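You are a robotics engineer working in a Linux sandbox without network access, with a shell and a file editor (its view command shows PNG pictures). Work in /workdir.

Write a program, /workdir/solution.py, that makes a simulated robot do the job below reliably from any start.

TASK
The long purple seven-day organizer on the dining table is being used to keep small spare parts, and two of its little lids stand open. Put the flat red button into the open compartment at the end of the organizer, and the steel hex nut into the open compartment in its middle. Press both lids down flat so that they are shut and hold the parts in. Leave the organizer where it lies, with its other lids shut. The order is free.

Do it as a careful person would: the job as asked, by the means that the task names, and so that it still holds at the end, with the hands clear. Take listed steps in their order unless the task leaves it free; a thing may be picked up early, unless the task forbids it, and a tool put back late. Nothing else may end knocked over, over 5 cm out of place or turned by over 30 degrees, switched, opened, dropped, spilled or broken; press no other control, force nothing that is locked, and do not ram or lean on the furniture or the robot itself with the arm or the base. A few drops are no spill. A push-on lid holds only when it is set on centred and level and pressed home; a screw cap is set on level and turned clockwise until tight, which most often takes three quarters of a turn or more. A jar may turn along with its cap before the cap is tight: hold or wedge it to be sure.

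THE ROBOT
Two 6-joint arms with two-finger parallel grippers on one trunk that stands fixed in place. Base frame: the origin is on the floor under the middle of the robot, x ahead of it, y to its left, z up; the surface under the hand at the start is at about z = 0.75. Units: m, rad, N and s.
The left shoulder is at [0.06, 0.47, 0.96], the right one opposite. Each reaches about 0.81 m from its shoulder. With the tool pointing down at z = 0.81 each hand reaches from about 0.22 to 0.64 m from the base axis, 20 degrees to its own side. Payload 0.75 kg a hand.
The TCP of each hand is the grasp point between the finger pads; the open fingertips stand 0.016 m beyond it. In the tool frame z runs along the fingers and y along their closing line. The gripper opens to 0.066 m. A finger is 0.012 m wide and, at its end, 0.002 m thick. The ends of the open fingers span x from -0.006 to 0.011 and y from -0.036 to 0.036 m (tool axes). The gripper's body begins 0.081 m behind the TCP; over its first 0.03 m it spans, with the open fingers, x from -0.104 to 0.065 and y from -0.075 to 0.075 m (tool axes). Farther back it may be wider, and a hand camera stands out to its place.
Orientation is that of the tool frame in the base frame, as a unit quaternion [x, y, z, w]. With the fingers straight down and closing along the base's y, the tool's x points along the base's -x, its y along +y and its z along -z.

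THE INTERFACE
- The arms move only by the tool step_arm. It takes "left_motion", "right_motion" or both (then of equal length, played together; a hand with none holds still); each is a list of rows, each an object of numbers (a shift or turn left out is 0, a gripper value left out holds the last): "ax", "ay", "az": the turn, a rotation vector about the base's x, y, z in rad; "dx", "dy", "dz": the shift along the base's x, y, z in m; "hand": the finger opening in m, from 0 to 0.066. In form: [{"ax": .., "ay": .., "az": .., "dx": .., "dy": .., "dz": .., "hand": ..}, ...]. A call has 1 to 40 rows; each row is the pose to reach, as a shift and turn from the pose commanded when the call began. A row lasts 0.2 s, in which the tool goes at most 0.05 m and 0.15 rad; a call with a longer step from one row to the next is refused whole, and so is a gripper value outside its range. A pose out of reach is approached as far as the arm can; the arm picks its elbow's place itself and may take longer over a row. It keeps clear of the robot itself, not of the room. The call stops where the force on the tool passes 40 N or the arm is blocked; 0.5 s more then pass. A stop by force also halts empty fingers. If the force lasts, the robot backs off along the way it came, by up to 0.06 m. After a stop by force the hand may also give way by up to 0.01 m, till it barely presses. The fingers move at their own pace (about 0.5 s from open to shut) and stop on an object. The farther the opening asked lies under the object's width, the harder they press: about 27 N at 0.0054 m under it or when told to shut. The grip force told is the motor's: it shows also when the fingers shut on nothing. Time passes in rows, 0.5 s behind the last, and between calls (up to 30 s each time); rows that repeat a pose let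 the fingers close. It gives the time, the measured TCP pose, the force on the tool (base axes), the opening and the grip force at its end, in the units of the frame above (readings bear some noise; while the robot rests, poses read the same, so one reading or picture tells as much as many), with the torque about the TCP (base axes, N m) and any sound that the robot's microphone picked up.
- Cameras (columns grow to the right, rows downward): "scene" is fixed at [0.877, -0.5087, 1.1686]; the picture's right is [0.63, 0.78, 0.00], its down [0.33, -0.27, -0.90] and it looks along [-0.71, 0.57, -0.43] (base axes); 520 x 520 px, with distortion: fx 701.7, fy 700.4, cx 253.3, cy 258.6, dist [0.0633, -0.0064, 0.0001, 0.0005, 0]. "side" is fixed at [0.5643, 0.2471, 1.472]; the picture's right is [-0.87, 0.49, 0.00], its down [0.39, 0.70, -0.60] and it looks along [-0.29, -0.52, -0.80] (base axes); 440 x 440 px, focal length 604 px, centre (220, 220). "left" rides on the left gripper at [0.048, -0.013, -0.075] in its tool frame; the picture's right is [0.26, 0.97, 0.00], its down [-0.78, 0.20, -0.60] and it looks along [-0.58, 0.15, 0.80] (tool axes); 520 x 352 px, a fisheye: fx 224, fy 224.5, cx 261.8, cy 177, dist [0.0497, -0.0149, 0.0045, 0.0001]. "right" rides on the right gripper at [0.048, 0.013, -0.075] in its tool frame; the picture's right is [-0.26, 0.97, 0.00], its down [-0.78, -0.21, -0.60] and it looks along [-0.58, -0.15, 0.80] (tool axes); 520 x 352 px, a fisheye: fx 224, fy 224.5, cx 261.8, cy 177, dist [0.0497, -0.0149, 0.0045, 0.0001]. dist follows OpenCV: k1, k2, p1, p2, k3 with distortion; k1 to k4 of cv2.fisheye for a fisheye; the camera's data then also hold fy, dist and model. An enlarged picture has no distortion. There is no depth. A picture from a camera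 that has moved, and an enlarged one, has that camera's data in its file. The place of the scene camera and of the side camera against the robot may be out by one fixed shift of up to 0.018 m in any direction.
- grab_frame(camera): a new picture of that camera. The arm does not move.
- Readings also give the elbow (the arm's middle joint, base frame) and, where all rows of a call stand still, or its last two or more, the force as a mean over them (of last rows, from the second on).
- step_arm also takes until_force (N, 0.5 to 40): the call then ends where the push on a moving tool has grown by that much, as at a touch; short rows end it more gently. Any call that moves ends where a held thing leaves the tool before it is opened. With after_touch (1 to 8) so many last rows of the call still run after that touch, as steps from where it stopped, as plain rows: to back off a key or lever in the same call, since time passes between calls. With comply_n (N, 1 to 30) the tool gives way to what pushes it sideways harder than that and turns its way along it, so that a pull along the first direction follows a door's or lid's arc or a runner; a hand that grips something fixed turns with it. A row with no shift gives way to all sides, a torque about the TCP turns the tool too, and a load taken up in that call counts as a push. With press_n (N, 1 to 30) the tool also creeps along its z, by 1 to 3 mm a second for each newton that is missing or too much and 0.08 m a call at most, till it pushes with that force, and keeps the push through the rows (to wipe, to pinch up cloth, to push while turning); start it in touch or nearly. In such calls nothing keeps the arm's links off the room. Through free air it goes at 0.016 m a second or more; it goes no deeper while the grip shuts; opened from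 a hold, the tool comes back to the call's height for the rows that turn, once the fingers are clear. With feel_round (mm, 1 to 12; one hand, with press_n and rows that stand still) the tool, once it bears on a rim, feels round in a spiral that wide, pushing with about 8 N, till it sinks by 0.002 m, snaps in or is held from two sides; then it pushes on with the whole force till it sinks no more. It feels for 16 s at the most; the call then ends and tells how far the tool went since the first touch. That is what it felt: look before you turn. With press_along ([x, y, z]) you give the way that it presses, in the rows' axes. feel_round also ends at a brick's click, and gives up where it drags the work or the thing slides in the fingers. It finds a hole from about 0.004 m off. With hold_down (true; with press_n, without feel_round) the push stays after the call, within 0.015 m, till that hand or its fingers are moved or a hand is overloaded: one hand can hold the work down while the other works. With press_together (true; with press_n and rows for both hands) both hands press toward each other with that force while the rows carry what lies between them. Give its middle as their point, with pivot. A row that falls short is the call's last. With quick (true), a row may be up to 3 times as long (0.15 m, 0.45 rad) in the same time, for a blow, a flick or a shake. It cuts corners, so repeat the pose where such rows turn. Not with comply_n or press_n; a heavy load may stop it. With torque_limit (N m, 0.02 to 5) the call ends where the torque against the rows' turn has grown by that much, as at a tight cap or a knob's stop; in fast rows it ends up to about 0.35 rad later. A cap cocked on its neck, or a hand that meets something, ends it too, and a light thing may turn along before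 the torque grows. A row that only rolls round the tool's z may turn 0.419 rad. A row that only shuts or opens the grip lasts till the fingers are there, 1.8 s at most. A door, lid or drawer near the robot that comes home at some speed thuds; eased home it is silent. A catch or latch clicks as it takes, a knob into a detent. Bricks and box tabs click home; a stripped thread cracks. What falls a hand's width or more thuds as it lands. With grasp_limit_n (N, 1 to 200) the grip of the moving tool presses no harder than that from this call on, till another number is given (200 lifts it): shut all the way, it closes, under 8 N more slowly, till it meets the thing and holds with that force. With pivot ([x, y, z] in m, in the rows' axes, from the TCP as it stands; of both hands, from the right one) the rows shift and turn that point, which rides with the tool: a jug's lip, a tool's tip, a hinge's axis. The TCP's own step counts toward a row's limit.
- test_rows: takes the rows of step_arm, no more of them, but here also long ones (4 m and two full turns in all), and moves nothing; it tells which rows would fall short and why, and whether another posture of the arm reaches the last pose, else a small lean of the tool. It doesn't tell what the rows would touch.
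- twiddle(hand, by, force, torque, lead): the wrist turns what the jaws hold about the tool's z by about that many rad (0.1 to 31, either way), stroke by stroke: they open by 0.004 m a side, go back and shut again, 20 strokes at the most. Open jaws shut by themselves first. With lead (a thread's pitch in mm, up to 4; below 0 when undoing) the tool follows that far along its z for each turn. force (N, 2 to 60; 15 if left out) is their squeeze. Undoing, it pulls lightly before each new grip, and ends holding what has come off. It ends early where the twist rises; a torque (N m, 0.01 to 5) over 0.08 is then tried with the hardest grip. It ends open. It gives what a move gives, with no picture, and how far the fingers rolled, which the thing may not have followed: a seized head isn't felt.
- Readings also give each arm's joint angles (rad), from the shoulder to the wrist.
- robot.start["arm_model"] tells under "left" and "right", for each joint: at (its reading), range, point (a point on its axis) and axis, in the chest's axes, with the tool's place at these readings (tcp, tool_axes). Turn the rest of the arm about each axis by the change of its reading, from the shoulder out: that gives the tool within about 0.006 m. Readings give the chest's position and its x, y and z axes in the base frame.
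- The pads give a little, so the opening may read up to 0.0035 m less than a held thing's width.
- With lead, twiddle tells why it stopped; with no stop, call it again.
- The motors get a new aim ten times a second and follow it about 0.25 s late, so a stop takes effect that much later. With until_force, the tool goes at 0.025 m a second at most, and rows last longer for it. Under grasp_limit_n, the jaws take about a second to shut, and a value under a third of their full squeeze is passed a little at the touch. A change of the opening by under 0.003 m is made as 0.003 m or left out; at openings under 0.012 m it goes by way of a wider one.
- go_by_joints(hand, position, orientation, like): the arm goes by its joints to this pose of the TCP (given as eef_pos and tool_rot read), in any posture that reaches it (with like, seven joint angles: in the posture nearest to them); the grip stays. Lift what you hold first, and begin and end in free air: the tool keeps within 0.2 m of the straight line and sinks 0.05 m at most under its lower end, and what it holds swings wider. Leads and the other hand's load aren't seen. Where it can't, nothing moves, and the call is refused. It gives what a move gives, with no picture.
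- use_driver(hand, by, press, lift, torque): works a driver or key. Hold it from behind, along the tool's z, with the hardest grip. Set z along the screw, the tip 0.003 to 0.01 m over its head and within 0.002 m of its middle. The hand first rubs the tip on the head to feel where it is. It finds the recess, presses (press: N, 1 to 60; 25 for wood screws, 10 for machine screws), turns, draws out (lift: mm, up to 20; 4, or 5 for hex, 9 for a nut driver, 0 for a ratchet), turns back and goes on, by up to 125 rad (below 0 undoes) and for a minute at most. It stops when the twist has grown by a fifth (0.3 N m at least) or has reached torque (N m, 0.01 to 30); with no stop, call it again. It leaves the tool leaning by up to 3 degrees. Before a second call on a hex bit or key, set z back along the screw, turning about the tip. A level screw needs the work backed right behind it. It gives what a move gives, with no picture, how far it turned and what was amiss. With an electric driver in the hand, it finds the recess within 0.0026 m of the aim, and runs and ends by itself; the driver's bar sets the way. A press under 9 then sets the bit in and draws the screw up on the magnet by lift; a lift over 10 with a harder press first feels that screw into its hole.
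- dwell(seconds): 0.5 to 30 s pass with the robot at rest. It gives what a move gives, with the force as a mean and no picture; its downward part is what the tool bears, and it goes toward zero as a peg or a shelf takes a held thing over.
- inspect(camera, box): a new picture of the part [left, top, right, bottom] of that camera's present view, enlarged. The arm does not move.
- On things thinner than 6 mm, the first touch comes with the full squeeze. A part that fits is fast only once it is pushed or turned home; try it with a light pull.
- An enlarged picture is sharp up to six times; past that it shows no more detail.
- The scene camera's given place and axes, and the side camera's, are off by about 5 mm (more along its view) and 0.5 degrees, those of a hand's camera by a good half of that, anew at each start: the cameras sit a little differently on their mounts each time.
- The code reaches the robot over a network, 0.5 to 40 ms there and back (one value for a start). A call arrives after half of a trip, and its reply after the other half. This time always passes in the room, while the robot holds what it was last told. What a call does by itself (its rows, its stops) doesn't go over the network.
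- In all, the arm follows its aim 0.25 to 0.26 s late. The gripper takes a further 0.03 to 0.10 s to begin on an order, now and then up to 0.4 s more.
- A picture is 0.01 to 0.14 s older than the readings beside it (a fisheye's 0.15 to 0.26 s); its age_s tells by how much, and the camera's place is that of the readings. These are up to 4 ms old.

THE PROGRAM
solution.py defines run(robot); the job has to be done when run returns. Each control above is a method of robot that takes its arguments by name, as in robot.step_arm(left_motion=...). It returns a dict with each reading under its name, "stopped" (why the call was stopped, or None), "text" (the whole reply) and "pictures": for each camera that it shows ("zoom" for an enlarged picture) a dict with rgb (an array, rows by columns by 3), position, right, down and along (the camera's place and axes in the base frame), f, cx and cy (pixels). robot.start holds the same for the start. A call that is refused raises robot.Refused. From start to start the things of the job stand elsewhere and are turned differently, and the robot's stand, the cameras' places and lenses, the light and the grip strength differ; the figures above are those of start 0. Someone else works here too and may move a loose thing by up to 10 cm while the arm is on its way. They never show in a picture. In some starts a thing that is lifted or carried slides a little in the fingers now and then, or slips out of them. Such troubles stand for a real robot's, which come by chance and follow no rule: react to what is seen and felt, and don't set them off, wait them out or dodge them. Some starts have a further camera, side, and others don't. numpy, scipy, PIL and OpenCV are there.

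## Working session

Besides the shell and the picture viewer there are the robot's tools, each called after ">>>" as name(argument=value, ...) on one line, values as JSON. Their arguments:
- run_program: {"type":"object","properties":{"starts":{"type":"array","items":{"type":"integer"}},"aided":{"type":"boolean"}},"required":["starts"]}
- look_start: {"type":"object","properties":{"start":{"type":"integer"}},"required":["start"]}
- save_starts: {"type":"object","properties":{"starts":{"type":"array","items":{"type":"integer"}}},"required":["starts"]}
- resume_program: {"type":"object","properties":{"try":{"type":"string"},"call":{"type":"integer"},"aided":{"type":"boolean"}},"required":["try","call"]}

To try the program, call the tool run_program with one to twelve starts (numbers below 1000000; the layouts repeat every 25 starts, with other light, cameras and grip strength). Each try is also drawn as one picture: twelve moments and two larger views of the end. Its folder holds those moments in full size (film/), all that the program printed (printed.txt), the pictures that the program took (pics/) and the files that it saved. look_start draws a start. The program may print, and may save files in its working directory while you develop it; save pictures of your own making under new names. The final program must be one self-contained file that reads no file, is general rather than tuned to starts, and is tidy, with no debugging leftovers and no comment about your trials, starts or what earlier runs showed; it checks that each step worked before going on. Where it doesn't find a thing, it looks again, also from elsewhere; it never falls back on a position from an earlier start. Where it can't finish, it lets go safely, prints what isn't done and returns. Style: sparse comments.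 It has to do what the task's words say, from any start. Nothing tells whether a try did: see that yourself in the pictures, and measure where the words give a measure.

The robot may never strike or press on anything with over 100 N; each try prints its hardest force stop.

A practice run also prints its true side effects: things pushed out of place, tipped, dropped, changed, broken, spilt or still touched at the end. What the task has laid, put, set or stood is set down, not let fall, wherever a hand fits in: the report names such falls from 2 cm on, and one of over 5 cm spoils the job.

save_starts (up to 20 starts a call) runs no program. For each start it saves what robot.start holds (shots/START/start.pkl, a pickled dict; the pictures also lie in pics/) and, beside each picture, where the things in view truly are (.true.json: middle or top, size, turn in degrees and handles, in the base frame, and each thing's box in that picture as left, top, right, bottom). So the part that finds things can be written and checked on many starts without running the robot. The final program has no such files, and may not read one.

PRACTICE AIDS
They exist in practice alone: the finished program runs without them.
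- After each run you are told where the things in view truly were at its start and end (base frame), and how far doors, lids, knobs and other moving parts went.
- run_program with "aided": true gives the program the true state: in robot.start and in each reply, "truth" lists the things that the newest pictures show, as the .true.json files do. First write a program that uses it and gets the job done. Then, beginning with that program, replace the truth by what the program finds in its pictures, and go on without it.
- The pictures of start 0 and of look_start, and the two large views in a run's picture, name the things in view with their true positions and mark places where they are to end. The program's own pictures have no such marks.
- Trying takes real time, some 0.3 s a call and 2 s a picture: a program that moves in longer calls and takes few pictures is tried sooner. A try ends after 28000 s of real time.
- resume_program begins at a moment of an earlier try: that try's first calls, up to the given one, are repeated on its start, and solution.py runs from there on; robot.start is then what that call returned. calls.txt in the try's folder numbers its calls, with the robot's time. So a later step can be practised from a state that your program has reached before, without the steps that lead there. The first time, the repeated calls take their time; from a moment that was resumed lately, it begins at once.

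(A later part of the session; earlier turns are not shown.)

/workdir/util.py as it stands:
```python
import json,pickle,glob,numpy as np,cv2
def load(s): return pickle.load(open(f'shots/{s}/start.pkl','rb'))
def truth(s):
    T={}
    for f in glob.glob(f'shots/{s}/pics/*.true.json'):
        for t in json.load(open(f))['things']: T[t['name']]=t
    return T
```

```bash
cd /workdir; ls runs/002_start0 runs/002_start0/pics | head -60; head -c 5000 runs/002_start0/printed.txt
```

```text
runs/002_start0:
calls.txt
film
film.png
log.pkl
pics
printed.txt
solution.py

runs/002_start0/pics:
000_left.json
000_left.png
000_right.json
000_right.png
000_scene.json
000_scene.png
000_side.json
000_side.png
001_zoom.json
001_zoom.png
002_zoom.json
002_zoom.png
003_zoom.json
003_zoom.png
004_zoom.json
004_zoom.png
005_zoom.json
005_zoom.png
007_zoom.json
007_zoom.png
009_zoom.json
009_zoom.png
011_zoom.json
011_zoom.png
1.74 times; it has an f, cx and cy of its own
{'position': array([ 0.877 , -0.5087,  1.1686]), 'right': array([0.6259, 0.7799, 0.    ]), 'down': array([ 0.3324, -0.2668, -0.9046]), 'along': array([-0.7055,  0.5662, -0.4262]), 'f': 1221.8, 'cx': 179.5, 'cy': 57.4, 'age_s': 0.083, 'rgb': (520, 520, 3)}
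{'position': array([ 0.3041, -0.275 ,  1.0679]), 'right': array([ 0.253 ,  0.9674, -0.0056]), 'down': array([ 0.7805, -0.2007,  0.592 ]), 'along': array([ 0.5717, -0.1542, -0.8059]), 'f': 501.0, 'cx': 235.4, 'cy': 361.2, 'age_s': 0.195, 'rgb': (520, 520, 3)}
{'position': array([ 0.3041, -0.275 ,  1.0679]), 'right': array([ 0.253 ,  0.9674, -0.0056]), 'down': array([ 0.7805, -0.2007,  0.592 ]), 'along': array([ 0.5717, -0.1542, -0.8059]), 'f': 1502.9, 'cx': 42.2, 'cy': 1053.1, 'age_s': 0.205, 'rgb': (520, 520, 3)}
1.799839735031128 [] 0.04 1.2
1.5350279808044434 [] 0.022 2.1
1.771446943283081 [] 0.0 3.3
2.24 times; it has an f, cx and cy of its own
t: 4.8
left_eef_pos: [0.3523, 0.0339, 0.9946]
left_tool_rot: [0.001, 1.0, 0.005, -0.004]
left_contact_force: [-2.4, 4.8, -1.6]
left_moment: [-0.04, -0.09, 0.01]
left_gripper_width: 0.066
left_finger_force: 0.0
left_joint angles: [0.981, 0.653, 0.0, 0.81, 0.002, 1.693, 0.977]
left_elbow: [0.1879, 0.2789, 1.162]
right_eef_pos: [0.3991, -0.1922, 0.8733]
right_tool_rot: [-0.001, 1.0, -0.005, -0.004]
right_contact_force: [-10.3, -8.4, 1.5]
right_moment: [-0.22, 0.39, -0.03]
right_gripper_width: 0.04
right_finger_force: 0.1
right_joint angles: [0.688, 0.41, 0.0, 1.639, -0.002, 1.107, 0.686]
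right_elbow: [0.1949, -0.3589, 1.211]
right joints allow a turn about the tool's z of: [2.269, -3.665]
chest position: [-0.0001, 0.0001, 0.9601]
chest axes: [[1.0, 0.0, 0.0], [0.0, 1.0, 0.0], [0.0, 0.0, 1.0]]
dx 1 [ 3.7  2.7 -0.1] [-0.001, 1.0, -0.003, -0.002] [-11.2, -10.3, 0.4] 5.5
dx 1 [ 4.8  4.  -0.3] [-0.001, 1.0, -0.002, -0.001] [-12.1, -9.8, -0.2] 6.2
dx 1 [6.3 4.5 0.5] [0.0, 1.0, -0.002, -0.001] [-12.4, -9.9, -1.2] 6.9
dx 1 [9.  4.6 0.2] [0.0, 1.0, -0.002, -0.001] [-13.0, -9.0, -1.1] 7.7
dx 1 [10.7  4.1  0.4] [0.0, 1.0, -0.003, -0.001] [-12.9, -9.7, -0.8] 8.4
dx -1 [10.8  4.1  0.4] [0.0, 1.0, -0.003, -0.001] [-5.4, -4.7, 1.6] 9.1
dx -1 [10.7  4.   0.3] [0.0, 1.0, -0.003, -0.001] [1.2, 0.2, 2.4] 9.8
dx -1 [ 8.   4.2 -1.2] [-0.001, 1.0, -0.004, -0.004] [6.0, 4.5, 3.6] 10.5
dx -1 [ 6.3  3.5 -2.9] [-0.001, 1.0, -0.005, -0.005] [7.7, 5.0, 2.8] 11.2
dx -1 [ 4.2  3.3 -5.1] [-0.001, 1.0, -0.007, -0.006] [8.4, 6.5, 1.5] 11.9
dy 1 [ 3.5  3.8 -5. ] [-0.001, 1.0, -0.007, -0.006] [4.0, 2.9, 0.0] 12.7
dy 1 [ 2.2  5.1 -5.1] [-0.001, 1.0, -0.007, -0.006] [-1.7, -2.3, 0.7] 13.4
dy 1 [ 1.   7.  -5.2] [-0.001, 1.0, -0.007, -0.006] [-6.9, -5.5, -1.2] 14.1
dy 1 [ 1.7 10.3 -2.8] [-0.001, 1.0, -0.004, -0.003] [-9.2, -8.9, -2.5] 14.8
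dy 1 [ 1.9 12.7 -1.2] [-0.002, 1.0, -0.002, -0.002] [-11.0, -10.9, -0.5] 15.5
dy -1 [ 2.  12.7 -1.1] [-0.002, 1.0, -0.002, -0.002] [-4.4, -3.8, 1.0] 16.2
dy -1 [ 2.1 12.4 -1.3] [-0.001, 1.0, -0.004, -0.002] [4.3, 5.2, 3.6] 16.9
dy -1 [ 1.7  8.8 -3.5] [0.0, 1.0, -0.006, -0.004] [6.6, 6.4, 2.6] 17.6
dy -1 [ 1.4  6.9 -5. ] [0.0, 1.0, -0.007, -0.006] [7.5, 8.2, 0.8] 18.4
dy -1 [ 0.4  4.7 -6.8] [0.0, 1.0, -0.009, -0.008] [8.9, 8.4, 0.1] 19.1
dz 1 [ 0.9  3.9 -6.8] [0.0, 1.0, -0.009, -0.008] [1.9, 2.7, -1.7] 19.8
dz 1 [ 0.6  3.6 -6.7] [0.0, 1.0, -0.009, -0.009] [2.4, 1.8, -4.7] 20.5
dz 1 [-0.1  2.9 -6.5] [0.0, 1.0, -0.01, -0.01] [0.7, 1.2, -6.8] 21.2
dz 1 [-0.8  2.4 -5.7] [0.0, 1.0, -0.012, -0.013] [-2.5, -2.1, -8.0] 21.9
dz 1 [-1.2  2.1 -5.4] [0.001, 1.0, -0.013, -0.014] [0.7, 2.3, -8.1] 22.6
dz -1 [-1.   2.2 -5.2] [0.001, 1.0, -0.013, -0.014] [1.7, 2.3, -5.9] 23.4
dz -1 [-0.8  2.3 -5. ] [0.001, 1.0, -0.013, -0.013] [3.4, 2.4, -3.3] 24.1
dz -1 [ 0.3  3.1 -4.9] [0.0, 1.0, -0.01, -0.01] [2.2, 2.5, -2.2] 24.8
dz -1 [ 1.4  3.9 -4.9] [0.0, 1.0, -0.009, -0.008] [6.8, 6.8, -0.2] 25.5
dz -1 [ 1.8  4.2 -4.9] [0.0, 1.0, -0.008, -0.007] [6.6, 5.8, 1.6] 26.2
t: 28.7
left_eef_pos: [0.3523, 0.034, 0.9943]
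left_tool_rot: [0.001, 1.0, 0.005, -0.004]
left_contact_force: [3.8, -5.0, 2.6]
left_mean force: [4.32, -6.24, 3.15]
left_moment: [0.15, 0.12, -0.01]
left_gripper_width: 0.066
left_finger_force: 0.1
left_joint angles: [0.981, 0.653, 0.0, 0.813, 0.002, 1.691, 0.977]
left_elbow: [0.1879, 0.2789, 1.162]
right_eef_pos: [0.4007, -0.1881, 0.8683]
right_tool_rot: [0.0, 1.0, -0.008, -0.007]
right_contact_force: [5.8, 5.0, 1.0]
right_mean force: [5.95, 4.86, 0.53]
right_moment: [-0.17, 0.32, -0.05]
right_gripper_width: 0.04
right_finger_force: 0.1
right_joint angles: [0.693, 0.435, 0.0, 1.616, -0.003, 1.11, 0.693]
right_elbow: [0.1991, -0.3548, 1.207]
chest position: [-0.0001, 0.0001, 0.9601]
chest axes: [[1.0, 0.0, 0.0], [0.0, 1.0, 0.0], [0.0, 0.0, 1.0]]
```

```bash
cd /workdir; python3 -c "
import cv2,numpy as np
ims=[cv2.imread(f'runs/002_start0/pics/{i:03d}_zoom.png') for i in (1,2,3,4,5,7,9,11)]
cv2.imwrite('pics/a.png',np.vstack([np.hstack(ims[:4]),np.hstack(ims[4:])]))
"
```

```text
Traceback (most recent call last):
  File "<string>", line 4, in <module>
    cv2.imwrite('pics/a.png',np.vstack([np.hstack(ims[:4]),np.hstack(ims[4:])]))
                                        ~~~~~~~~~^^^^^^^^^
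ValueError: all the input array dimensions except for the concatenation axis must match exactly, but along dimension 0, the array at index 0 has size 520 and the array at index 2 has size 440
```

View /workdir/pics/a.png

```text
The path /workdir/pics/a.png does not exist. Please provide a valid path.
```

```bash
cd /workdir; cat >> util.py <<'E'
def montage(ims,cols,path,size=None,bgr=False):
    size=size or (max(i.shape[1] for i in ims),max(i.shape[0] for i in ims))
    out=[]
    for i in ims:
        if i.ndim==2: i=np.dstack([i]*3)
        s=min(size[0]/i.shape[1],size[1]/i.shape[0])
        j=cv2.resize(i,None,fx=s,fy=s,interpolation=cv2.INTER_AREA if s<1 else cv2.INTER_CUBIC)[:size[1],:size[0]]
        c=np.zeros((size[1],size[0],3),np.uint8); c[:j.shape[0],:j.shape[1]]=j; out.append(c)
    while len(out)%cols: out.append(np.zeros_like(out[0]))
    M=np.vstack([np.hstack(out[i:i+cols]) for i in range(0,len(out),cols)])
    cv2.imwrite(path,M if bgr else M[...,::-1])
E
python3 -c "
from util import *
ims=[cv2.imread(f'runs/002_start0/pics/{i:03d}_zoom.png') for i in (1,2,3,4,5,7,9,11)]
montage(ims,4,'pics/a.png',bgr=True)
"
```

```text
(no output)
```

View /workdir/pics/a.png

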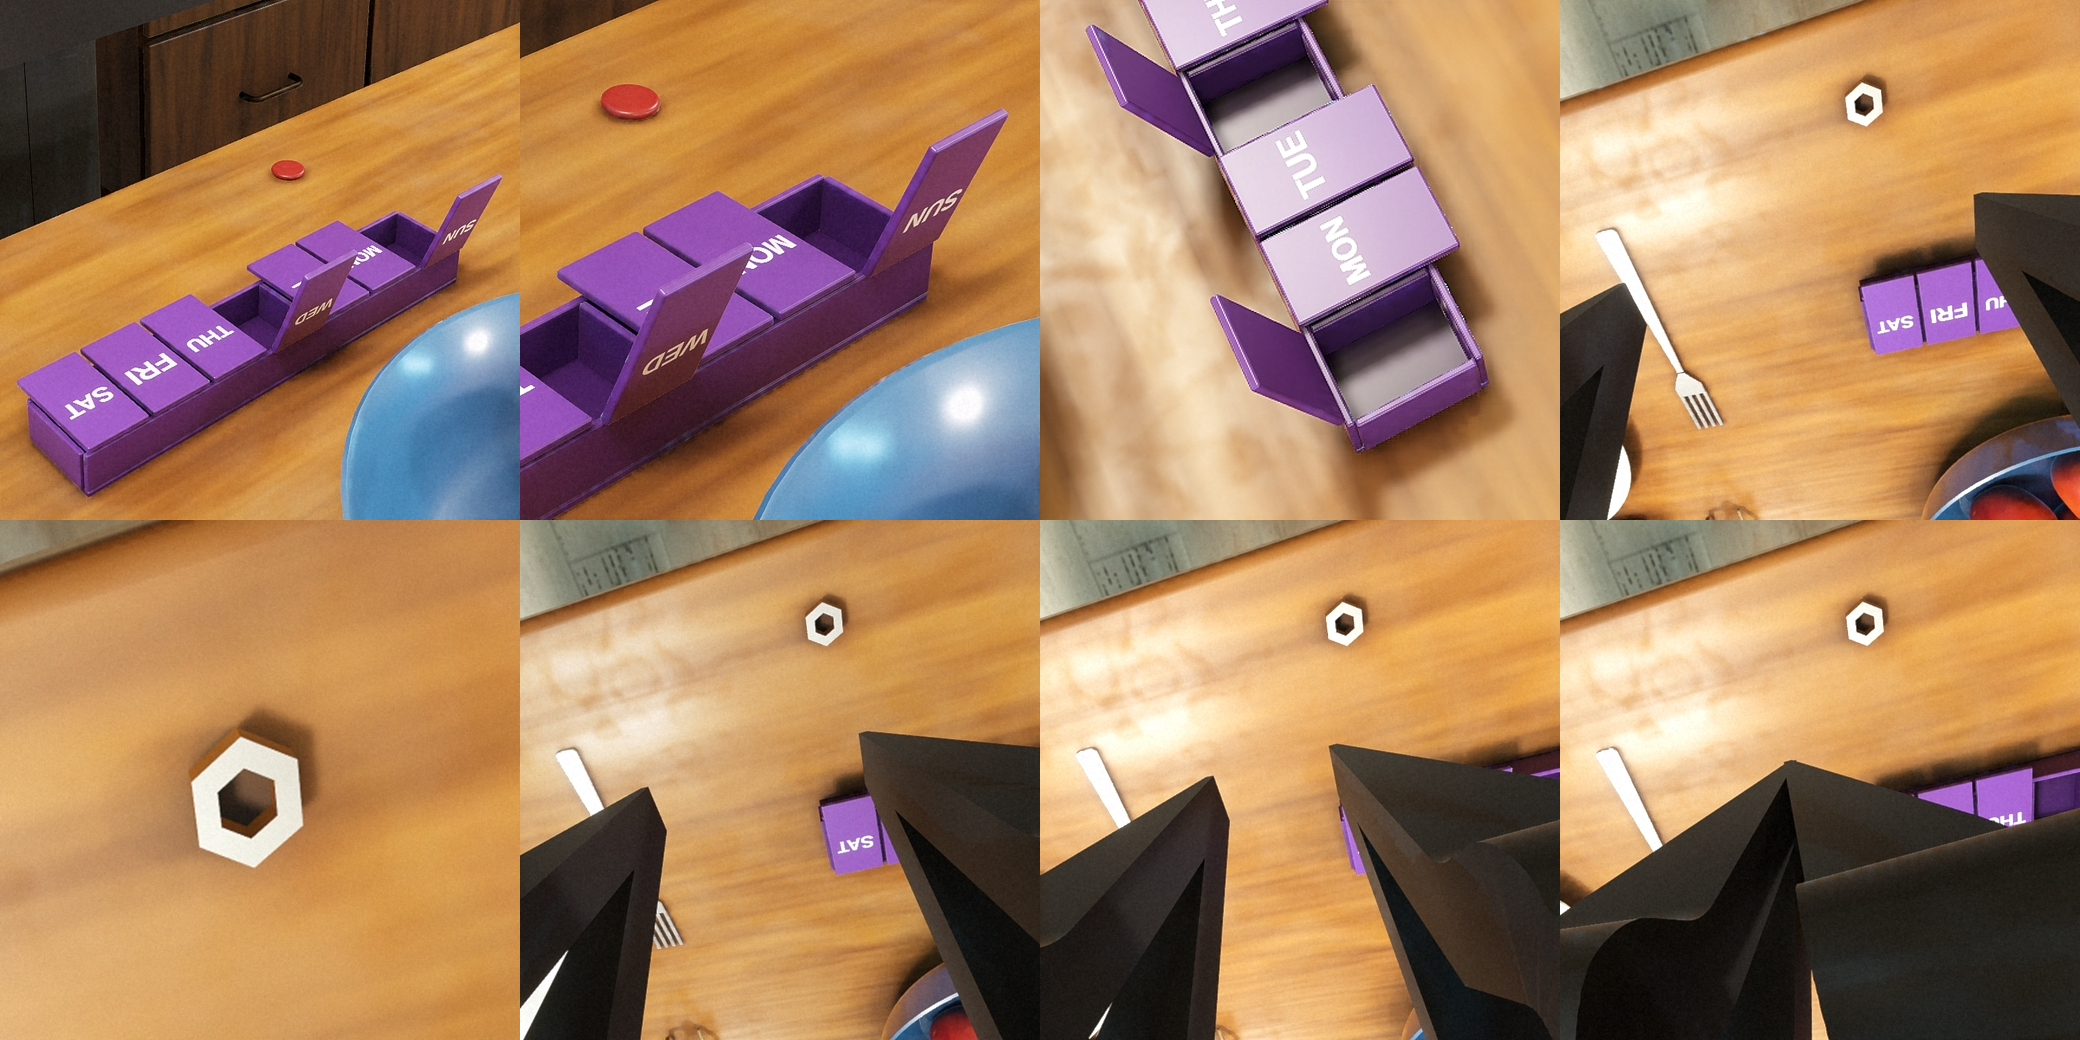

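```bash
cd /workdir; cat > kin.py <<'E'
import numpy as np, pickle, cv2
from scipy.spatial.transform import Rotation as Rot
DOWN=np.diag([-1.,1.,-1.])
JOINTS=[0,1,3,4,5,6]
def rotvec(v): return cv2.Rodrigues(np.asarray(v,float))[0]
def logrot(R): return Rot.from_matrix(R).as_rotvec()
class Kin:
    def __init__(s,start,side):
        m=start['arm_model'][side]
        s.at=np.array(m['at'])[JOINTS]; s.range=np.array(m['range'])[JOINTS]
        s.point=np.array(m['point'])[JOINTS]+[0,0,0.96]; a=np.array(m['axis'])[JOINTS]; s.axis=a/np.linalg.norm(a,axis=1)[:,None]
        s.tcp=np.array(m['tcp'])+[0,0,0.96]
        s.R=Rot.from_matrix(np.array(m['tool_axes']).T).as_matrix()
    def fk(s,q,jac=False):
        R=np.eye(3);t=np.zeros(3);A=[];P=[]
        for a,p,d in zip(s.axis,s.point,q-s.at):
            A.append(R@a);P.append(R@p+t)
            r=rotvec(a*d); t=t+R@(p-r@p); R=R@r
        x=R@s.tcp+t
        if not jac: return x,R@s.R
        A=np.array(A)
        return x,R@s.R,np.vstack([np.cross(A,x-np.array(P)).T,A.T])
    def ik(s,p,R,q):
        q=np.array(q,float)
        for _ in range(30):
            x,Q,J=s.fk(q,True); e=np.r_[p-x,logrot(R@Q.T)]
            if np.abs(e).max()<1e-6: break
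            d=np.linalg.solve(J.T@J+1e-6*np.eye(6),J.T@e); q+=d*min(1,0.4/np.abs(d).max())
        return q
def tool(yaw,lx=0,ly=0):
    lean=np.radians([lx,ly])
    return rotvec([lean[1],-lean[0],0])@rotvec([0,0,np.radians(yaw)])@DOWN
E
cat kin.py > solution.py; cat >> solution.py <<'E'
LOG=[]
class Arm:
    def __init__(s,robot,side):
        s.robot=robot;s.side=side;s.r=robot.start
        s.p=np.array(s.r[side+'_eef_pos'])+[0,0,0.002];s.R=DOWN.copy();s.w=0.066
    def go(s,p,R=None,w=None,v=0.03,hold=2,tag='go'):
        R=s.R if R is None else R; w=s.w if w is None else w
        d=np.array(p)-s.p;a=logrot(R@s.R.T)
        n=int(max(1,np.ceil(np.linalg.norm(d)/v),np.ceil(np.linalg.norm(a)/0.14)))
        rows=[dict(zip(('dx','dy','dz','ax','ay','az','hand'),map(float,np.r_[d*min(k/n,1),a*min(k/n,1),w]))) for k in range(1,n+1+hold)]
        s.r=s.robot.step_arm(**{s.side+'_motion':rows}); s.p=np.array(p,float);s.R=R;s.w=w
        if s.r['stopped']: print('STOP',s.r['stopped'])
        LOG.append(dict(tag=tag,side=s.side,p=s.p,R=s.R,r=s.r))
    def pic(s,tag,box=None):
        r=s.robot.inspect(camera=s.side,box=box) if box else s.robot.grab_frame(camera=s.side)
        LOG.append(dict(tag=tag,side=s.side,p=s.p,R=s.R,r=r))
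def run(robot):
    T={t['name']:t for t in robot.start['truth']}
    LOG.append(dict(tag='start',r=robot.start))
    o=np.array(T['evening pill organizer']['centre']);o[2]=0.75
    nut=np.array(T['hex nut']['centre']);but=np.array(T['lost button']['centre'])
    L,R=Arm(robot,'left'),Arm(robot,'right')
    rng=np.random.default_rng(0)
    def tcp(tip,Q): return tip-0.016*Q[:,2]
    W=[130,0,400,270]
    L.go([0.3,0.35,1.0])
    for A,sg,part,cell in ((R,1,nut,0),(L,-1,but,0.108)):
        A.go([o[0]-0.1,o[1]+cell,0.95]); A.pic('survey'); A.pic('surveyz',W)
        for w in (0.066,0.044,0.022):
            A.go(A.p,w=w); A.pic('tips',[160,80,360,200])
        A.go(part+[0,0,0.06],w=0.036); A.pic('part'); A.pic('partz',W)
        A.go(part+[0,0,0.12])
        for yaw,lx,ly in ((0,10,10),(90,10,10),(-90,10,10)):
            Q=tool(yaw,lx,ly*sg)
            A.go(tcp(o+[0,cell,0.13],Q),Q,w=0.022); A.pic('cellhi'); 
            if yaw:
                A.go(tcp(o+[-0.005,cell,0.05],Q),Q,v=0.015); A.pic('cell');A.pic('cellz',W)
                if yaw==90:
                    c=tcp(o+[-0.01,cell,0.065],Q)
                    for k in range(14):
                        A.go(c+rng.uniform(-1,1,3)*0.008,rotvec(rng.uniform(-1,1,3)*0.03)@Q,v=0.008,tag='rand'); A.pic('randz',W)
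                A.go(tcp(o+[0,cell,0.13],Q),Q)
        A.go([0.3,-0.35*sg,1.0],DOWN)
    pickle.dump(LOG,open('log.pkl','wb'))
E
```

```text
(no output)
```

>>> run_program(starts=[1,8], aided=true)

```text
start 1: the program ran to its end; ended at 103 s after 113 calls; force stops 0; side effects: none; picture: runs/003_start1/film.png
truly, at the start (base frame, m): lost button middle [0.396, 0.079, 0.752], turned -129.0 degrees; sunday cell of the evening pill organizer top [0.46, -0.023, 0.752], turned -90.0 degrees; hex nut middle [0.389, -0.21, 0.755], turned -20.0 degrees; wednesday cell of the evening pill organizer top [0.46, -0.131, 0.752], turned -90.0 degrees; sunday lid of the evening pill organizer middle [0.495, -0.023, 0.802], turned to 110.0 degrees (shut 0.0, open 110.0); wednesday lid of the evening pill organizer middle [0.495, -0.131, 0.802], turned to 110.0 degrees (shut 0.0, open 110.0); friday lid of the evening pill organizer middle [0.455, -0.203, 0.776], turned to -0.0 degrees (shut 0.0, open 110.0); thursday lid of the evening pill organizer middle [0.455, -0.167, 0.776], turned to -0.0 degrees (shut 0.0, open 110.0); saturday lid of the evening pill organizer middle [0.455, -0.239, 0.776], turned to -0.0 degrees (shut 0.0, open 110.0); tuesday lid of the evening pill organizer middle [0.455, -0.095, 0.776], turned to -0.0 degrees (shut 0.0, open 110.0); evening pill organizer middle [0.46, -0.131, 0.762], turned -90.0 degrees; monday lid of the evening pill organizer middle [0.455, -0.059, 0.776], turned to -0.0 degrees (shut 0.0, open 110.0); fork middle [0.45, -0.411, 0.752], turned 0.0 degrees; apple middle [0.653, -0.122, 0.788], turned -91.0 degrees; bunch of keys middle [0.57, 0.25, 0.753], turned -90.0 degrees; fruit bowl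 middle [0.7, -0.15, 0.788], turned -90.0 degrees
truly, at the end (base frame, m): lost button middle [0.396, 0.079, 0.752], turned -129.0 degrees; sunday cell of the evening pill organizer top [0.46, -0.023, 0.752], turned -90.0 degrees; hex nut middle [0.389, -0.21, 0.755], turned -20.0 degrees; wednesday cell of the evening pill organizer top [0.46, -0.131, 0.752], turned -90.0 degrees; sunday lid of the evening pill organizer middle [0.495, -0.023, 0.802], turned to 110.0 degrees (shut 0.0, open 110.0); wednesday lid of the evening pill organizer middle [0.495, -0.131, 0.802], turned to 110.0 degrees (shut 0.0, open 110.0); saturday lid of the evening pill organizer middle [0.455, -0.239, 0.776], turned to -0.0 degrees (shut 0.0, open 110.0); fork middle [0.45, -0.411, 0.752], turned 0.0 degrees; friday lid of the evening pill organizer middle [0.455, -0.203, 0.776], turned to -0.0 degrees (shut 0.0, open 110.0); thursday lid of the evening pill organizer middle [0.455, -0.167, 0.776], turned to -0.0 degrees (shut 0.0, open 110.0); evening pill organizer middle [0.46, -0.131, 0.762], turned -90.0 degrees; tuesday lid of the evening pill organizer middle [0.455, -0.095, 0.776], turned to -0.0 degrees (shut 0.0, open 110.0); bunch of keys middle [0.57, 0.25, 0.753], turned -90.0 degrees; monday lid of the evening pill organizer middle [0.455, -0.059, 0.776], turned to -0.0 degrees (shut 0.0, open 110.0); sausage middle [0.511, -0.609, 0.767]; dinner plate middle [0.51, -0.611, 0.763], turned -90.0 degrees
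truly, parts that move: sunday lid of the evening pill organizer turns from 0 (shut) to 110 (open) degrees: 110 at the start, 110 to 110 on the way, 110 at the end; wednesday lid of the evening pill organizer turns from 0 (shut) to 110 (open) degrees: 110 at the start, 110 to 110 on the way, 110 at the end; friday lid of the evening pill organizer turns from 0 (shut) to 110 (open) degrees: -0 at the start, -0 to -0 on the way, -0 at the end; thursday lid of the evening pill organizer turns from 0 (shut) to 110 (open) degrees: -0 at the start, -0 to -0 on the way, -0 at the end; saturday lid of the evening pill organizer turns from 0 (shut) to 110 (open) degrees: -0 at the start, -0 to -0 on the way, -0 at the end; tuesday lid of the evening pill organizer turns from 0 (shut) to 110 (open) degrees: -0 at the start, -0 to -0 on the way, -0 at the end; monday lid of the evening pill organizer turns from 0 (shut) to 110 (open) degrees: -0 at the start, -0 to -0 on the way, -0 at the end

start 8: the program ran to its end; ended at 105 s after 113 calls; force stops 0; side effects: none; picture: runs/003_start8/film.png
truly, at the start (base frame, m): lost button middle [0.375, 0.108, 0.752], turned -150.0 degrees; sunday cell of the evening pill organizer top [0.46, 0.014, 0.752], turned -90.0 degrees; hex nut middle [0.403, -0.172, 0.755], turned 117.0 degrees; wednesday cell of the evening pill organizer top [0.46, -0.094, 0.752], turned -90.0 degrees; sunday lid of the evening pill organizer middle [0.495, 0.014, 0.802], turned to 110.0 degrees (shut 0.0, open 110.0); wednesday lid of the evening pill organizer middle [0.495, -0.094, 0.802], turned to 110.0 degrees (shut 0.0, open 110.0); monday lid of the evening pill organizer middle [0.455, -0.022, 0.776], turned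 to -0.0 degrees (shut 0.0, open 110.0); saturday lid of the evening pill organizer middle [0.455, -0.202, 0.776], turned to -0.0 degrees (shut 0.0, open 110.0); friday lid of the evening pill organizer middle [0.455, -0.166, 0.776], turned to -0.0 degrees (shut 0.0, open 110.0); tuesday lid of the evening pill organizer middle [0.455, -0.058, 0.776], turned to -0.0 degrees (shut 0.0, open 110.0); thursday lid of the evening pill organizer middle [0.455, -0.13, 0.776], turned to -0.0 degrees (shut 0.0, open 110.0); evening pill organizer middle [0.46, -0.094, 0.762], turned -90.0 degrees; fork middle [0.45, -0.374, 0.752], turned 0.0 degrees; bunch of keys middle [0.57, 0.3, 0.753], turned -90.0 degrees; apple middle [0.653, -0.072, 0.788], turned -91.0 degrees; apple middle [0.71, -0.14, 0.782], turned -78.0 degrees
truly, at the end (base frame, m): lost button middle [0.375, 0.108, 0.752], turned -150.0 degrees; sunday cell of the evening pill organizer top [0.46, 0.014, 0.752], turned -90.0 degrees; hex nut middle [0.403, -0.172, 0.755], turned 117.0 degrees; wednesday cell of the evening pill organizer top [0.46, -0.094, 0.752], turned -90.0 degrees; sunday lid of the evening pill organizer middle [0.495, 0.014, 0.802], turned to 110.0 degrees (shut 0.0, open 110.0); wednesday lid of the evening pill organizer middle [0.495, -0.094, 0.802], turned to 110.0 degrees (shut 0.0, open 110.0); fork middle [0.45, -0.374, 0.752], turned 0.0 degrees; saturday lid of the evening pill organizer middle [0.455, -0.202, 0.776], turned to -0.0 degrees (shut 0.0, open 110.0); friday lid of the evening pill organizer middle [0.455, -0.166, 0.776], turned to -0.0 degrees (shut 0.0, open 110.0); thursday lid of the evening pill organizer middle [0.455, -0.13, 0.776], turned to -0.0 degrees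 (shut 0.0, open 110.0); bunch of keys middle [0.57, 0.3, 0.753], turned -90.0 degrees; evening pill organizer middle [0.46, -0.094, 0.762], turned -90.0 degrees; sausage middle [0.511, -0.572, 0.767]; dinner plate middle [0.51, -0.574, 0.763], turned -90.0 degrees; tuesday lid of the evening pill organizer middle [0.455, -0.058, 0.776], turned to -0.0 degrees (shut 0.0, open 110.0); monday lid of the evening pill organizer middle [0.455, -0.022, 0.776], turned to -0.0 degrees (shut 0.0, open 110.0)
truly, parts that move: sunday lid of the evening pill organizer turns from 0 (shut) to 110 (open) degrees: 110 at the start, 110 to 110 on the way, 110 at the end; wednesday lid of the evening pill organizer turns from 0 (shut) to 110 (open) degrees: 110 at the start, 110 to 110 on the way, 110 at the end; monday lid of the evening pill organizer turns from 0 (shut) to 110 (open) degrees: -0 at the start, -0 to -0 on the way, -0 at the end; saturday lid of the evening pill organizer turns from 0 (shut) to 110 (open) degrees: -0 at the start, -0 to -0 on the way, -0 at the end; friday lid of the evening pill organizer turns from 0 (shut) to 110 (open) degrees: -0 at the start, -0 to -0 on the way, -0 at the end; tuesday lid of the evening pill organizer turns from 0 (shut) to 110 (open) degrees: -0 at the start, -0 to -0 on the way, -0 at the end; thursday lid of the evening pill organizer turns from 0 (shut) to 110 (open) degrees: -0 at the start, -0 to -0 on the way, -0 at the end
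```

```bash
cd /workdir; python3 -c "
from util import *
L=pickle.load(open('runs/003_start1/log.pkl','rb'))
ims=[]
for i,e in enumerate(L):
    if e['tag'] in('tips','partz','cellz','surveyz','cell') and e['side']=='right':
        ims.append(list(e['r']['pictures'].values())[0]['rgb']); print(i,e['tag'],{k:v for k,v in list(e['r']['pictures'].values())[0].items() if k in('f','cx','cy')})
montage(ims,3,'pics/a.png')
"
```

```text
4 surveyz {'f': 301.3, 'cx': 251.5, 'cy': 356.6}
6 tips {'f': 516.6, 'cx': 265.1, 'cy': 357.7}
8 tips {'f': 516.6, 'cx': 265.1, 'cy': 357.7}
10 tips {'f': 516.6, 'cx': 265.1, 'cy': 357.7}
13 partz {'f': 301.3, 'cx': 251.5, 'cy': 356.6}
20 cell {'f': 224.0, 'cx': 261.8, 'cy': 177.0}
21 cellz {'f': 301.3, 'cx': 251.5, 'cy': 356.6}
54 cell {'f': 224.0, 'cx': 261.8, 'cy': 177.0}
55 cellz {'f': 301.3, 'cx': 251.5, 'cy': 356.6}
```

View /workdir/pics/a.png

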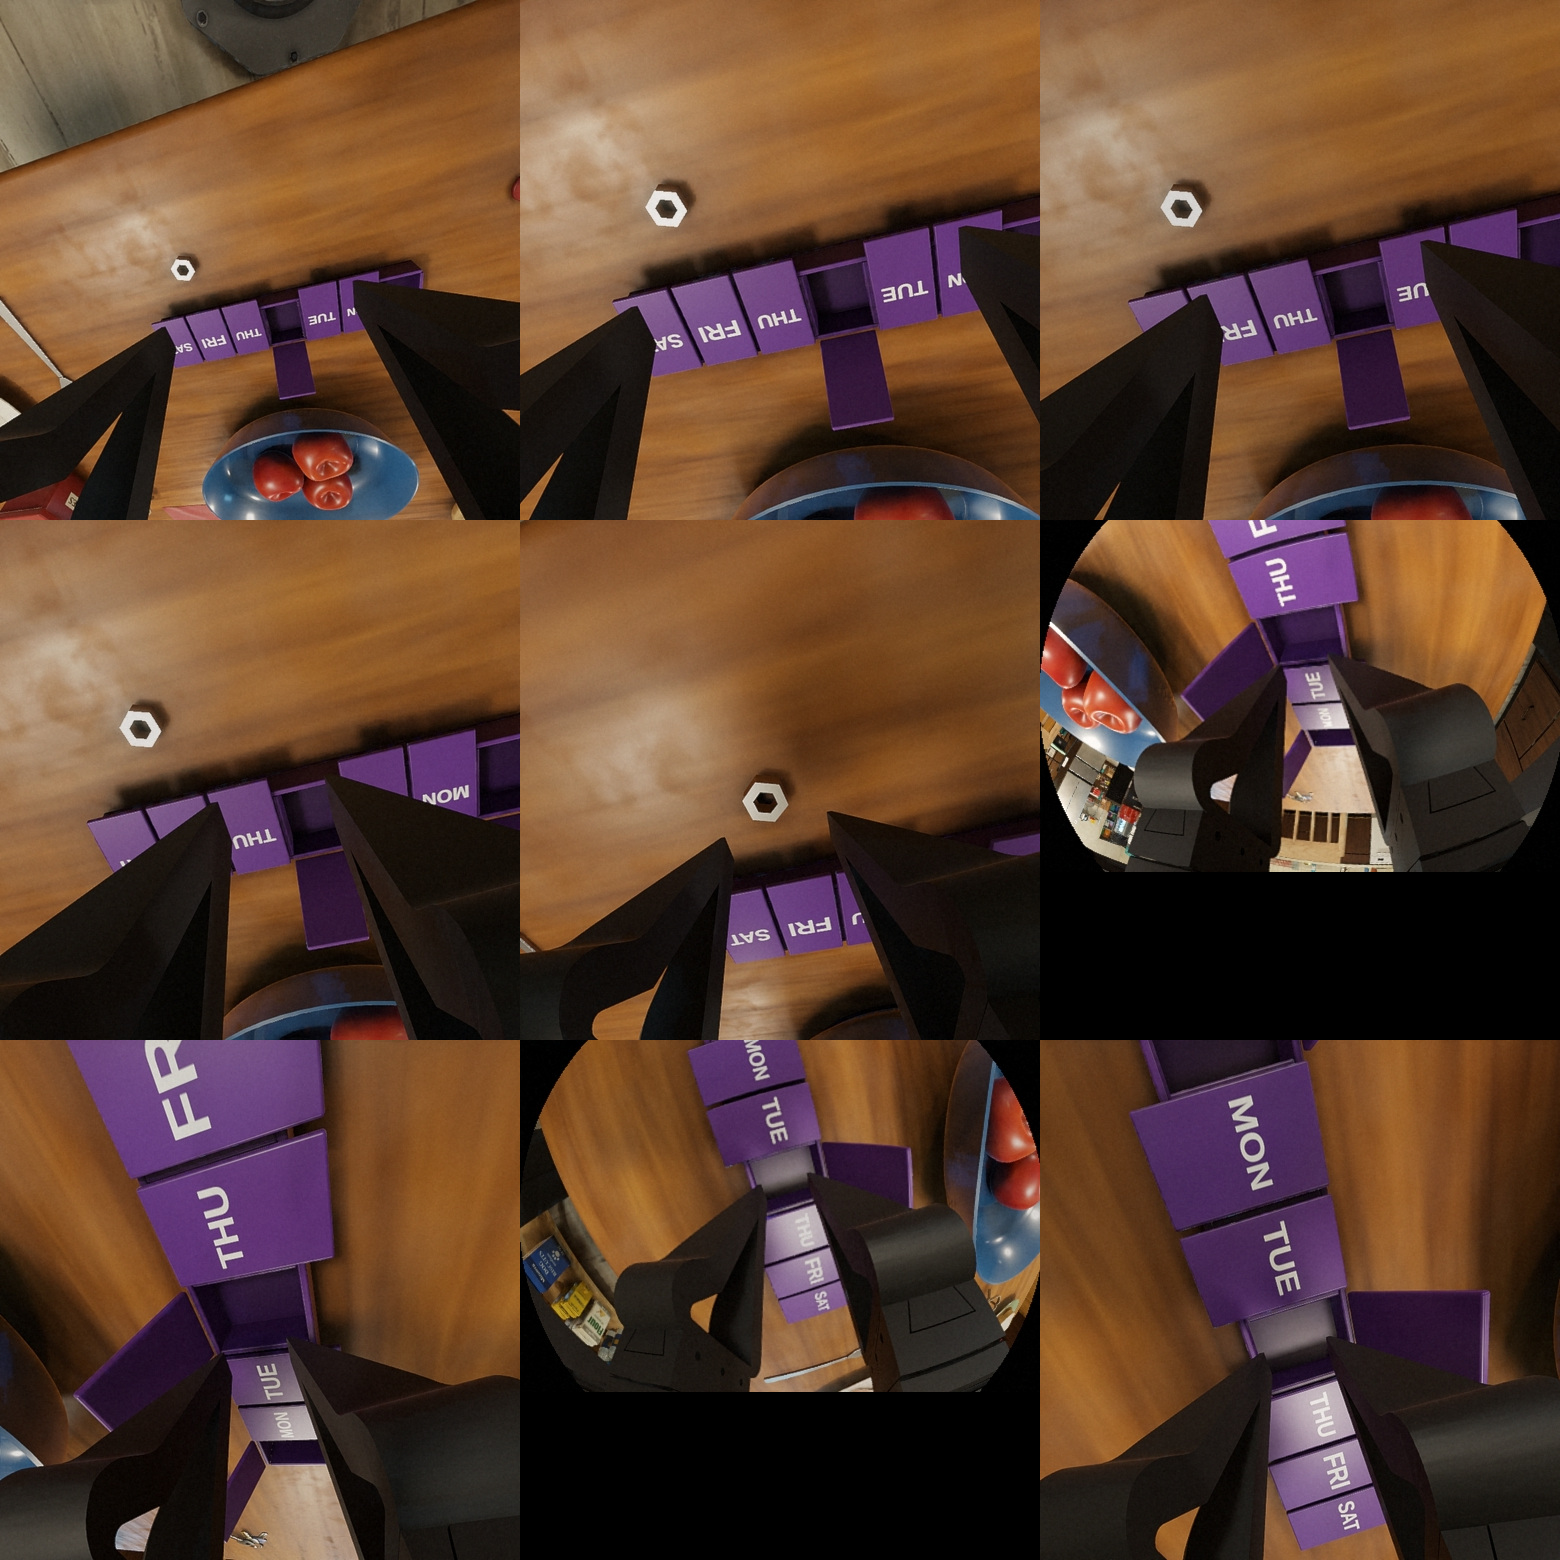

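```bash
cd /workdir; cat > an1.py <<'E'
from kin import *
import sys
np.set_printoptions(precision=1,suppress=True,linewidth=200)
for run in sys.argv[1:]:
  L=pickle.load(open(f'runs/{run}/log.pkl','rb'))
  st=L[0]['r']
  for side in ('right','left'):
    K=Kin(st,side); qp=K.at
    for e in L[1:]:
        if e['side']!=side or e['tag'] not in('go','rand'): continue
        r=e['r']; q=np.array(r[side+'_joint angles'])[JOINTS]
        qc=K.ik(e['p'],e['R'],q); x,R,J=K.fk(q,True)
        tau=J.T@np.r_[r[side+'_contact_force'],r[side+'_moment']]
        if side=='right' or e['tag']=='rand': print(e['tag'][0],'dq',(q-qp)*1000,'e',(qc-q)*1000,'tau',np.round(tau,1),'pe',(np.array(r[side+'_eef_pos'])-e['p'])*1000)
        qp=q
    print((x-r[side+'_eef_pos'])*1000)
E
python3 an1.py 003_start1 | sed 's/  */ /g'; python3 an1.py 003_start8 | sed 's/  */ /g' | grep '^r' | head -14
```

```text
g dq [117.5 133.8 -59.5 -2.8 -68.2 118.9] e [ 0.2 2.7 -1.6 3.7 -21. -0.7] tau [-0.3 1.7 5.7 -0.1 3.8 -0. ] pe [-2.7 -3.4 0.8]
g dq [ 0. 0. -1. 0. -2. 0.] e [ 0.2 2.7 -0.6 3.7 -19. -0.7] tau [-0.4 1.2 5.3 -0.1 3.7 -0. ] pe [-2.5 -3.1 1. ]
g dq [ 0. 0. 0. 3. -3. 0.] e [ 0.2 2.7 -0.6 0.7 -16. -0.7] tau [ 0.1 0.4 2.9 -0.1 2.3 0.1] pe [-2.1 -2. 1. ]
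g dq [ 0. 2. -2. 0. 0. 0.] e [ 0.2 0.7 1.4 0.7 -16. -0.7] tau [-0.1 1.6 4.8 -0.1 2.7 0. ] pe [-2. -1.6 1. ]
g dq [-167. 89. 342. -3. -447. -165.] e [-10.4 9.9 3. 3.7 -10.7 -13.6] tau [ 0.7 -2.2 -2.8 0.4 -0.8 0.1] pe [-2.3 3.4 5. ]
g dq [ -5. -75. -44. 0. 161. -6.] e [ -5.4 -25.2 -8.4 3.6 -6.2 -7.5] tau [ 0.1 3.3 2.4 0.1 -0.1 0. ] pe [ -5.5 -3. -12.7]
g dq [ 22. 111. -284. 26. -93. 11.] e [ -2.3 0.8 -3.4 5.1 -16.7 -6.6] tau [-0.4 1.4 5.7 -0.2 3.8 -0.1] pe [-3.5 -2.8 -1.8]
g dq [ -1. 2. -4. 10. 0. -1576.] e [ -1.1 -1.2 0.4 -6.3 -16.8 -0.3] tau [0.4 2.1 5.8 0.1 3.2 0. ] pe [-3.4 -0.8 -1.5]
g dq [ 0. 107. 96. 7. -215. -12.] e [ 5.7 4.7 5.2 -10.2 -15.6 11.7] tau [ 0.1 -3.5 -3.4 -0. -0.9 -0. ] pe [ 0.5 -1.6 2.8]
r dq [ 0. 1. -5. -3. 58. -14.] e [ 5.4 -7.3 -5.7 -14.7 -13.1 5.5] tau [-0.6 2.5 5.3 -0.2 2.5 0. ] pe [-4. -4.2 -5.9]
r dq [ 1. 0. 0. 33. -24. 28.] e [ 5.1 -26.2 4.7 -7.1 -16.9 11.9] tau [-0.4 0.3 -1.8 -0.2 -1. -0.1] pe [ -3.2 -3.7 -12.6]
r dq [ -7. -1. -5. -25. 43. -28.] e [ -1.3 -26.7 -5.6 -14.1 -10.8 11.3] tau [0.2 3.1 2.6 0.1 0.5 0.1] pe [ -7.6 -2.9 -15.7]
r dq [ 21. 0. 14. -19. -36. 28.] e [ 3.6 -18.3 10. -13.2 -20.1 12.1] tau [-0.3 -1. -4.2 0. -2.2 0. ] pe [-2.4 -1.6 -7. ]
r dq [-22. -13. 2. 60. -2. -56.] e [ 0.9 -37.4 12.6 -9.3 -21. 7.8] tau [ 0.4 0.4 -4.6 0.2 -3. -0. ] pe [ -4.1 -2. -16. ]
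r dq [ 5. 0. 3. -32. -28. 40.] e [ 4.1 -9.9 12.5 -11.2 -22.7 14.6] tau [-0.8 -1.9 -2.7 -0.1 -1. 0. ] pe [-0.8 -1.2 -2.2]
r dq [ 23. -1. -23. -33. 54. 45.] e [ 4.7 -15.7 -5.2 -8.2 -13.5 10.8] tau [-0.4 3. 4.8 -0.1 2.1 0. ] pe [ -4.3 -5. -10.6]
r dq [-18. 0. 48. 31. -78. -57.] e [ -0.6 -29.7 13.5 -6.5 -23.5 5. ] tau [ 0.4 -0.7 -4.8 0.1 -2.6 -0. ] pe [ -3.6 -0.8 -11.8]
r dq [ 23. 0. -42. -26. 90. 78.] e [ 6. -18.6 -0.1 -11.1 -15.6 11.6] tau [-0.4 2.7 4.6 -0.1 2. 0. ] pe [ -3.6 -4.5 -10. ]
r dq [-16. -9. 68. 5. -99. -24.] e [ -1.2 -35.3 9.4 -7.4 -19.2 5.6] tau [ 0.2 -0.2 -5.4 0.1 -3.1 0. ] pe [ -4.8 -1.6 -15.5]
r dq [ 0. 0. 0. 2. 0. -40.] e [ -2.5 -15.7 -5.8 -5.4 -11.3 3.7] tau [ 0.2 1.6 0.6 -0. -0. -0. ] pe [-6. -2.2 -9.6]
r dq [ 19. 5. -67. -14. 82. 12.] e [ 4.6 1.9 -4. -9. -17.3 14. ] tau [-0.1 1.6 5.8 0.1 3.1 0. ] pe [-2.6 -3.3 -0.6]
r dq [ -5. 0. -1. 25. -5. -21.] e [ -1.8 0.8 -6.9 -9.5 -19.7 6. ] tau [ 0.5 0.4 3.5 0. 2.5 -0. ] pe [-5.9 -2. -2.4]
r dq [-26. 0. -2. 3. 0. -16.] e [ 1.5 -6.8 -5.9 -9.5 -17.9 10. ] tau [0.8 0.7 2.1 0.1 1.2 0. ] pe [-4.9 -3.3 -6.4]
g dq [ -2. -56. -79. -5. 155. 14.] e [ 2.9 -34.2 -6.6 -15.3 -11.8 22.7] tau [0.4 4. 3.4 0.2 0.8 0. ] pe [ -5.7 -3.8 -20.1]
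g dq [ 5. -3. -7. -25. 9. 3170.] e [ -2.2 -31.5 1.1 11.3 -22.1 -6.8] tau [-0.5 3.4 2.9 -0.1 0.7 0. ] pe [ -4.1 -4.1 -16.4]
g dq [ 6. 78. 95. 0. -213. 5.] e [ -1.4 3.4 6.8 14.7 -22.9 -12.2] tau [-0.7 -3.8 -3.9 -0.1 -1.2 0. ] pe [ 0.2 -1.7 3.2]
g dq [ -4. -75. -88. 0. 206. -2.] e [ -4.2 -34.5 -5.9 11.3 -15.1 -9.8] tau [0.1 4.4 3.5 0.1 0.7 0. ] pe [ -5.9 -4.3 -20.3]
g dq [ -225. -782. 590. -14. 394. -1791.] e [ -9.6 -11.9 11.6 -2.6 -10.3 -6.5] tau [ 0.1 -0.3 -2.8 0.1 -2. 0. ] pe [-0.1 3.5 -0.1]
[ 0. -0.1 0.3]
r dq [ 14. -5. 44. -37. 14. 31.] e [ -0.5 -45.2 6.6 7.8 -16.9 0.4] tau [-0.3 2. -2.1 -0. -3.4 0. ] pe [ -4.2 7. -26.2]
r dq [-24. 9. -71. 47. 47. -22.] e [ -5.3 1.9 -0.2 11.6 -15.2 -4.3] tau [0.5 2.6 6.2 0.1 5.2 0. ] pe [-2.6 1.7 0.4]
r dq [ 17. -39. 111. -19. -49. -11.] e [ -1.3 -42.3 7.4 12.2 -22.6 -11.2] tau [ 0.5 -1.1 -5.7 0.2 -5. 0.1] pe [ -3.5 7.3 -24. ]
r dq [-10. 0. -21. 2. -16. 21.] e [ -4.3 -6.2 -5.6 11.5 -22.5 -2.1] tau [ 0.3 2.3 4.8 0. 3.9 -0.1] pe [-4.4 5.5 -6.8]
r dq [ 2. -14. 68. 45. -45. -52.] e [ -1.8 -40.1 2.6 14.9 -21. -12.3] tau [ 0.4 -0.6 -6.1 -0. -5.3 0. ] pe [ -4.4 8.8 -25.4]
r dq [ -9. 9. -115. 7. 73. -14.] e [ -5.9 5.2 -6.3 15. -17.8 -9.6] tau [ 0.2 2.5 5.4 -0. 4.2 -0. ] pe [-3.9 2.5 0.3]
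r dq [ 23. -2. 25. -54. -10. 42.] e [ -2.1 -9.2 -1.2 9.9 -19.4 -2.2] tau [ 0.1 -3. -4.3 0. -2.7 0. ] pe [-1.9 4.9 -7. ]
r dq [ -9. 42. -56. 21. 2. 5.] e [ -8.5 10.2 -20.1 15.5 -8.8 -9. ] tau [-0.2 3. 6.5 -0.1 5.3 -0.1] pe [-4.6 2.7 -0.5]
r dq [-9. 0. 0. 9. 15. -2.] e [ -5.3 -6.9 2.2 13.6 -14.6 -10. ] tau [ 0.1 -2.7 -3.4 -0.1 -2.4 -0. ] pe [-2.3 2.4 -4.5]
r dq [ 0. 25. -79. 3. 63. -28.] e [ -5.8 1. 0.9 12.8 -21.1 -13.2] tau [ 0.1 3.2 6.5 0. 5.5 -0. ] pe [-3. 2.3 0.4]
r dq [ 12. -33. 168. -45. -96. 63.] e [ -2. -36.9 1. 11.3 -25.4 -6.4] tau [-0. -0.2 -4.5 -0. -4.3 0. ] pe [ -5.3 8.6 -22.5]
r dq [ 16. -2. -5. -5. -14. 9.] e [ -0.4 -32.2 1. 12.6 -21.7 -3.8] tau [-0.3 0.1 -2.6 -0.2 -2.4 -0.1] pe [ -3.6 8.1 -20.4]
r dq [-21. 3. -95. 42. 39. -49.] e [ -6.3 -5.3 -1.6 12.1 -19.3 -9.4] tau [ 0.4 4. 6.2 0.1 4.5 -0. ] pe [-4.5 2.5 -5.1]
r dq [ 0. -38. 142. -27. -61. 33.] e [ -3.8 -42.3 6.1 14.5 -24.3 -5.8] tau [ 0.3 -1.7 -6.9 0.1 -5.6 -0. ] pe [ -4.9 7.3 -24.5]
[0.2 0.1 0. ]
r dq [ 0. 0. 0. -2. 54. -17.] e [ 0.9 -8.4 -10.2 -9. -7.3 3.8] tau [-0.5 2.6 4.1 -0. 1.8 0.1] pe [-5. -3.4 -8.3]
r dq [ 0. 0. 0. 31. -19. 31.] e [ 1.9 -27.1 1.2 -5. -19.3 13. ] tau [-0.4 0.1 -2.3 -0.2 -1.4 -0.1] pe [ -5. -4.8 -15.2]
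r dq [-12. 0. 0. -19. 35. -30.] e [ 0.9 -28.7 -13.2 -12.9 -4.4 9.9] tau [1. 4.1 3.9 0.4 1.2 0.1] pe [ -8. -4.8 -19.1]
r dq [ 19. 0. 11. -17. -32. 16.] e [ 7. -20.4 3.7 -14.1 -15. 21.5] tau [-0.5 -1.9 -4.8 -0. -2.5 0.1] pe [-1.8 -4.1 -9.9]
r dq [-15. -11. 1. 47. -7. -33.] e [ -1.1 -42.5 12. -3.6 -17.9 2.4] tau [-0.1 0.6 -4.1 -0.1 -3.2 -0.1] pe [ -4.5 -2.7 -20.3]
r dq [ 3. 0. 13. -26. -31. 29.] e [ 3.6 -15.6 0.5 -10.2 -12.6 17.7] tau [-0.7 -1.6 -4. -0. -2. 0.1] pe [-2.8 -3.1 -8.4]
r dq [ 21. 0. -32. -25. 54. 37.] e [ 4.2 -17.7 -15.1 -10.4 0.1 14.9] tau [-0.8 3.1 3.8 -0.1 1.4 0.1] pe [ -5.2 -5.3 -14.1]
r dq [-14. -2. 49. 16. -72. -44.] e [ -2.5 -35.1 11.8 -1.1 -21.1 5.8] tau [ 0.4 -0.3 -5.1 0.1 -3.1 -0. ] pe [ -4.2 -2.5 -16.7]
r dq [ 19. 0. -47. -11. 93. 63.] e [ 5.4 -18.6 -6. -11.9 -11.1 16.9] tau [0.1 3.1 4.9 0.1 2.2 0. ] pe [ -4. -5.3 -12.5]
r dq [ -15. -10. 77. -1. -101. -17.] e [ 0.1 -39.8 4.5 -9.5 -17.4 12.9] tau [ 0.3 0.3 -5.5 0. -3.6 -0. ] pe [ -5.6 -3.9 -19.7]
r dq [ -2. -2. -2. 3. -2. -40.] e [ 0.4 -18.3 -9.9 -7.5 -6.5 10.1] tau [ 0.2 3.4 4.4 -0.1 1.8 -0. ] pe [ -6.3 -4.5 -13.6]
r dq [ 17. 7. -73. -12. 82. 12.] e [ 6.7 2.5 -11.7 -7.1 -7.4 12.2] tau [-0.3 1.6 6. -0. 3.5 0. ] pe [-2.2 -4.9 -3. ]
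r dq [ -5. 2. -4. 17. -4. -23.] e [ 0.9 -1.2 -10.1 -2.2 -12.8 9.5] tau [ 0.7 1.4 5.3 0.1 3.6 -0.1] pe [-4.6 -4.2 -4.2]
r dq [-21. 0. -2. 2. -1. -8.] e [ 0.4 -10.3 -5.5 -2.1 -12.1 7.3] tau [ 0.9 0.9 2.3 0.1 1.5 -0.1] pe [-4.3 -3. -7.5]
```

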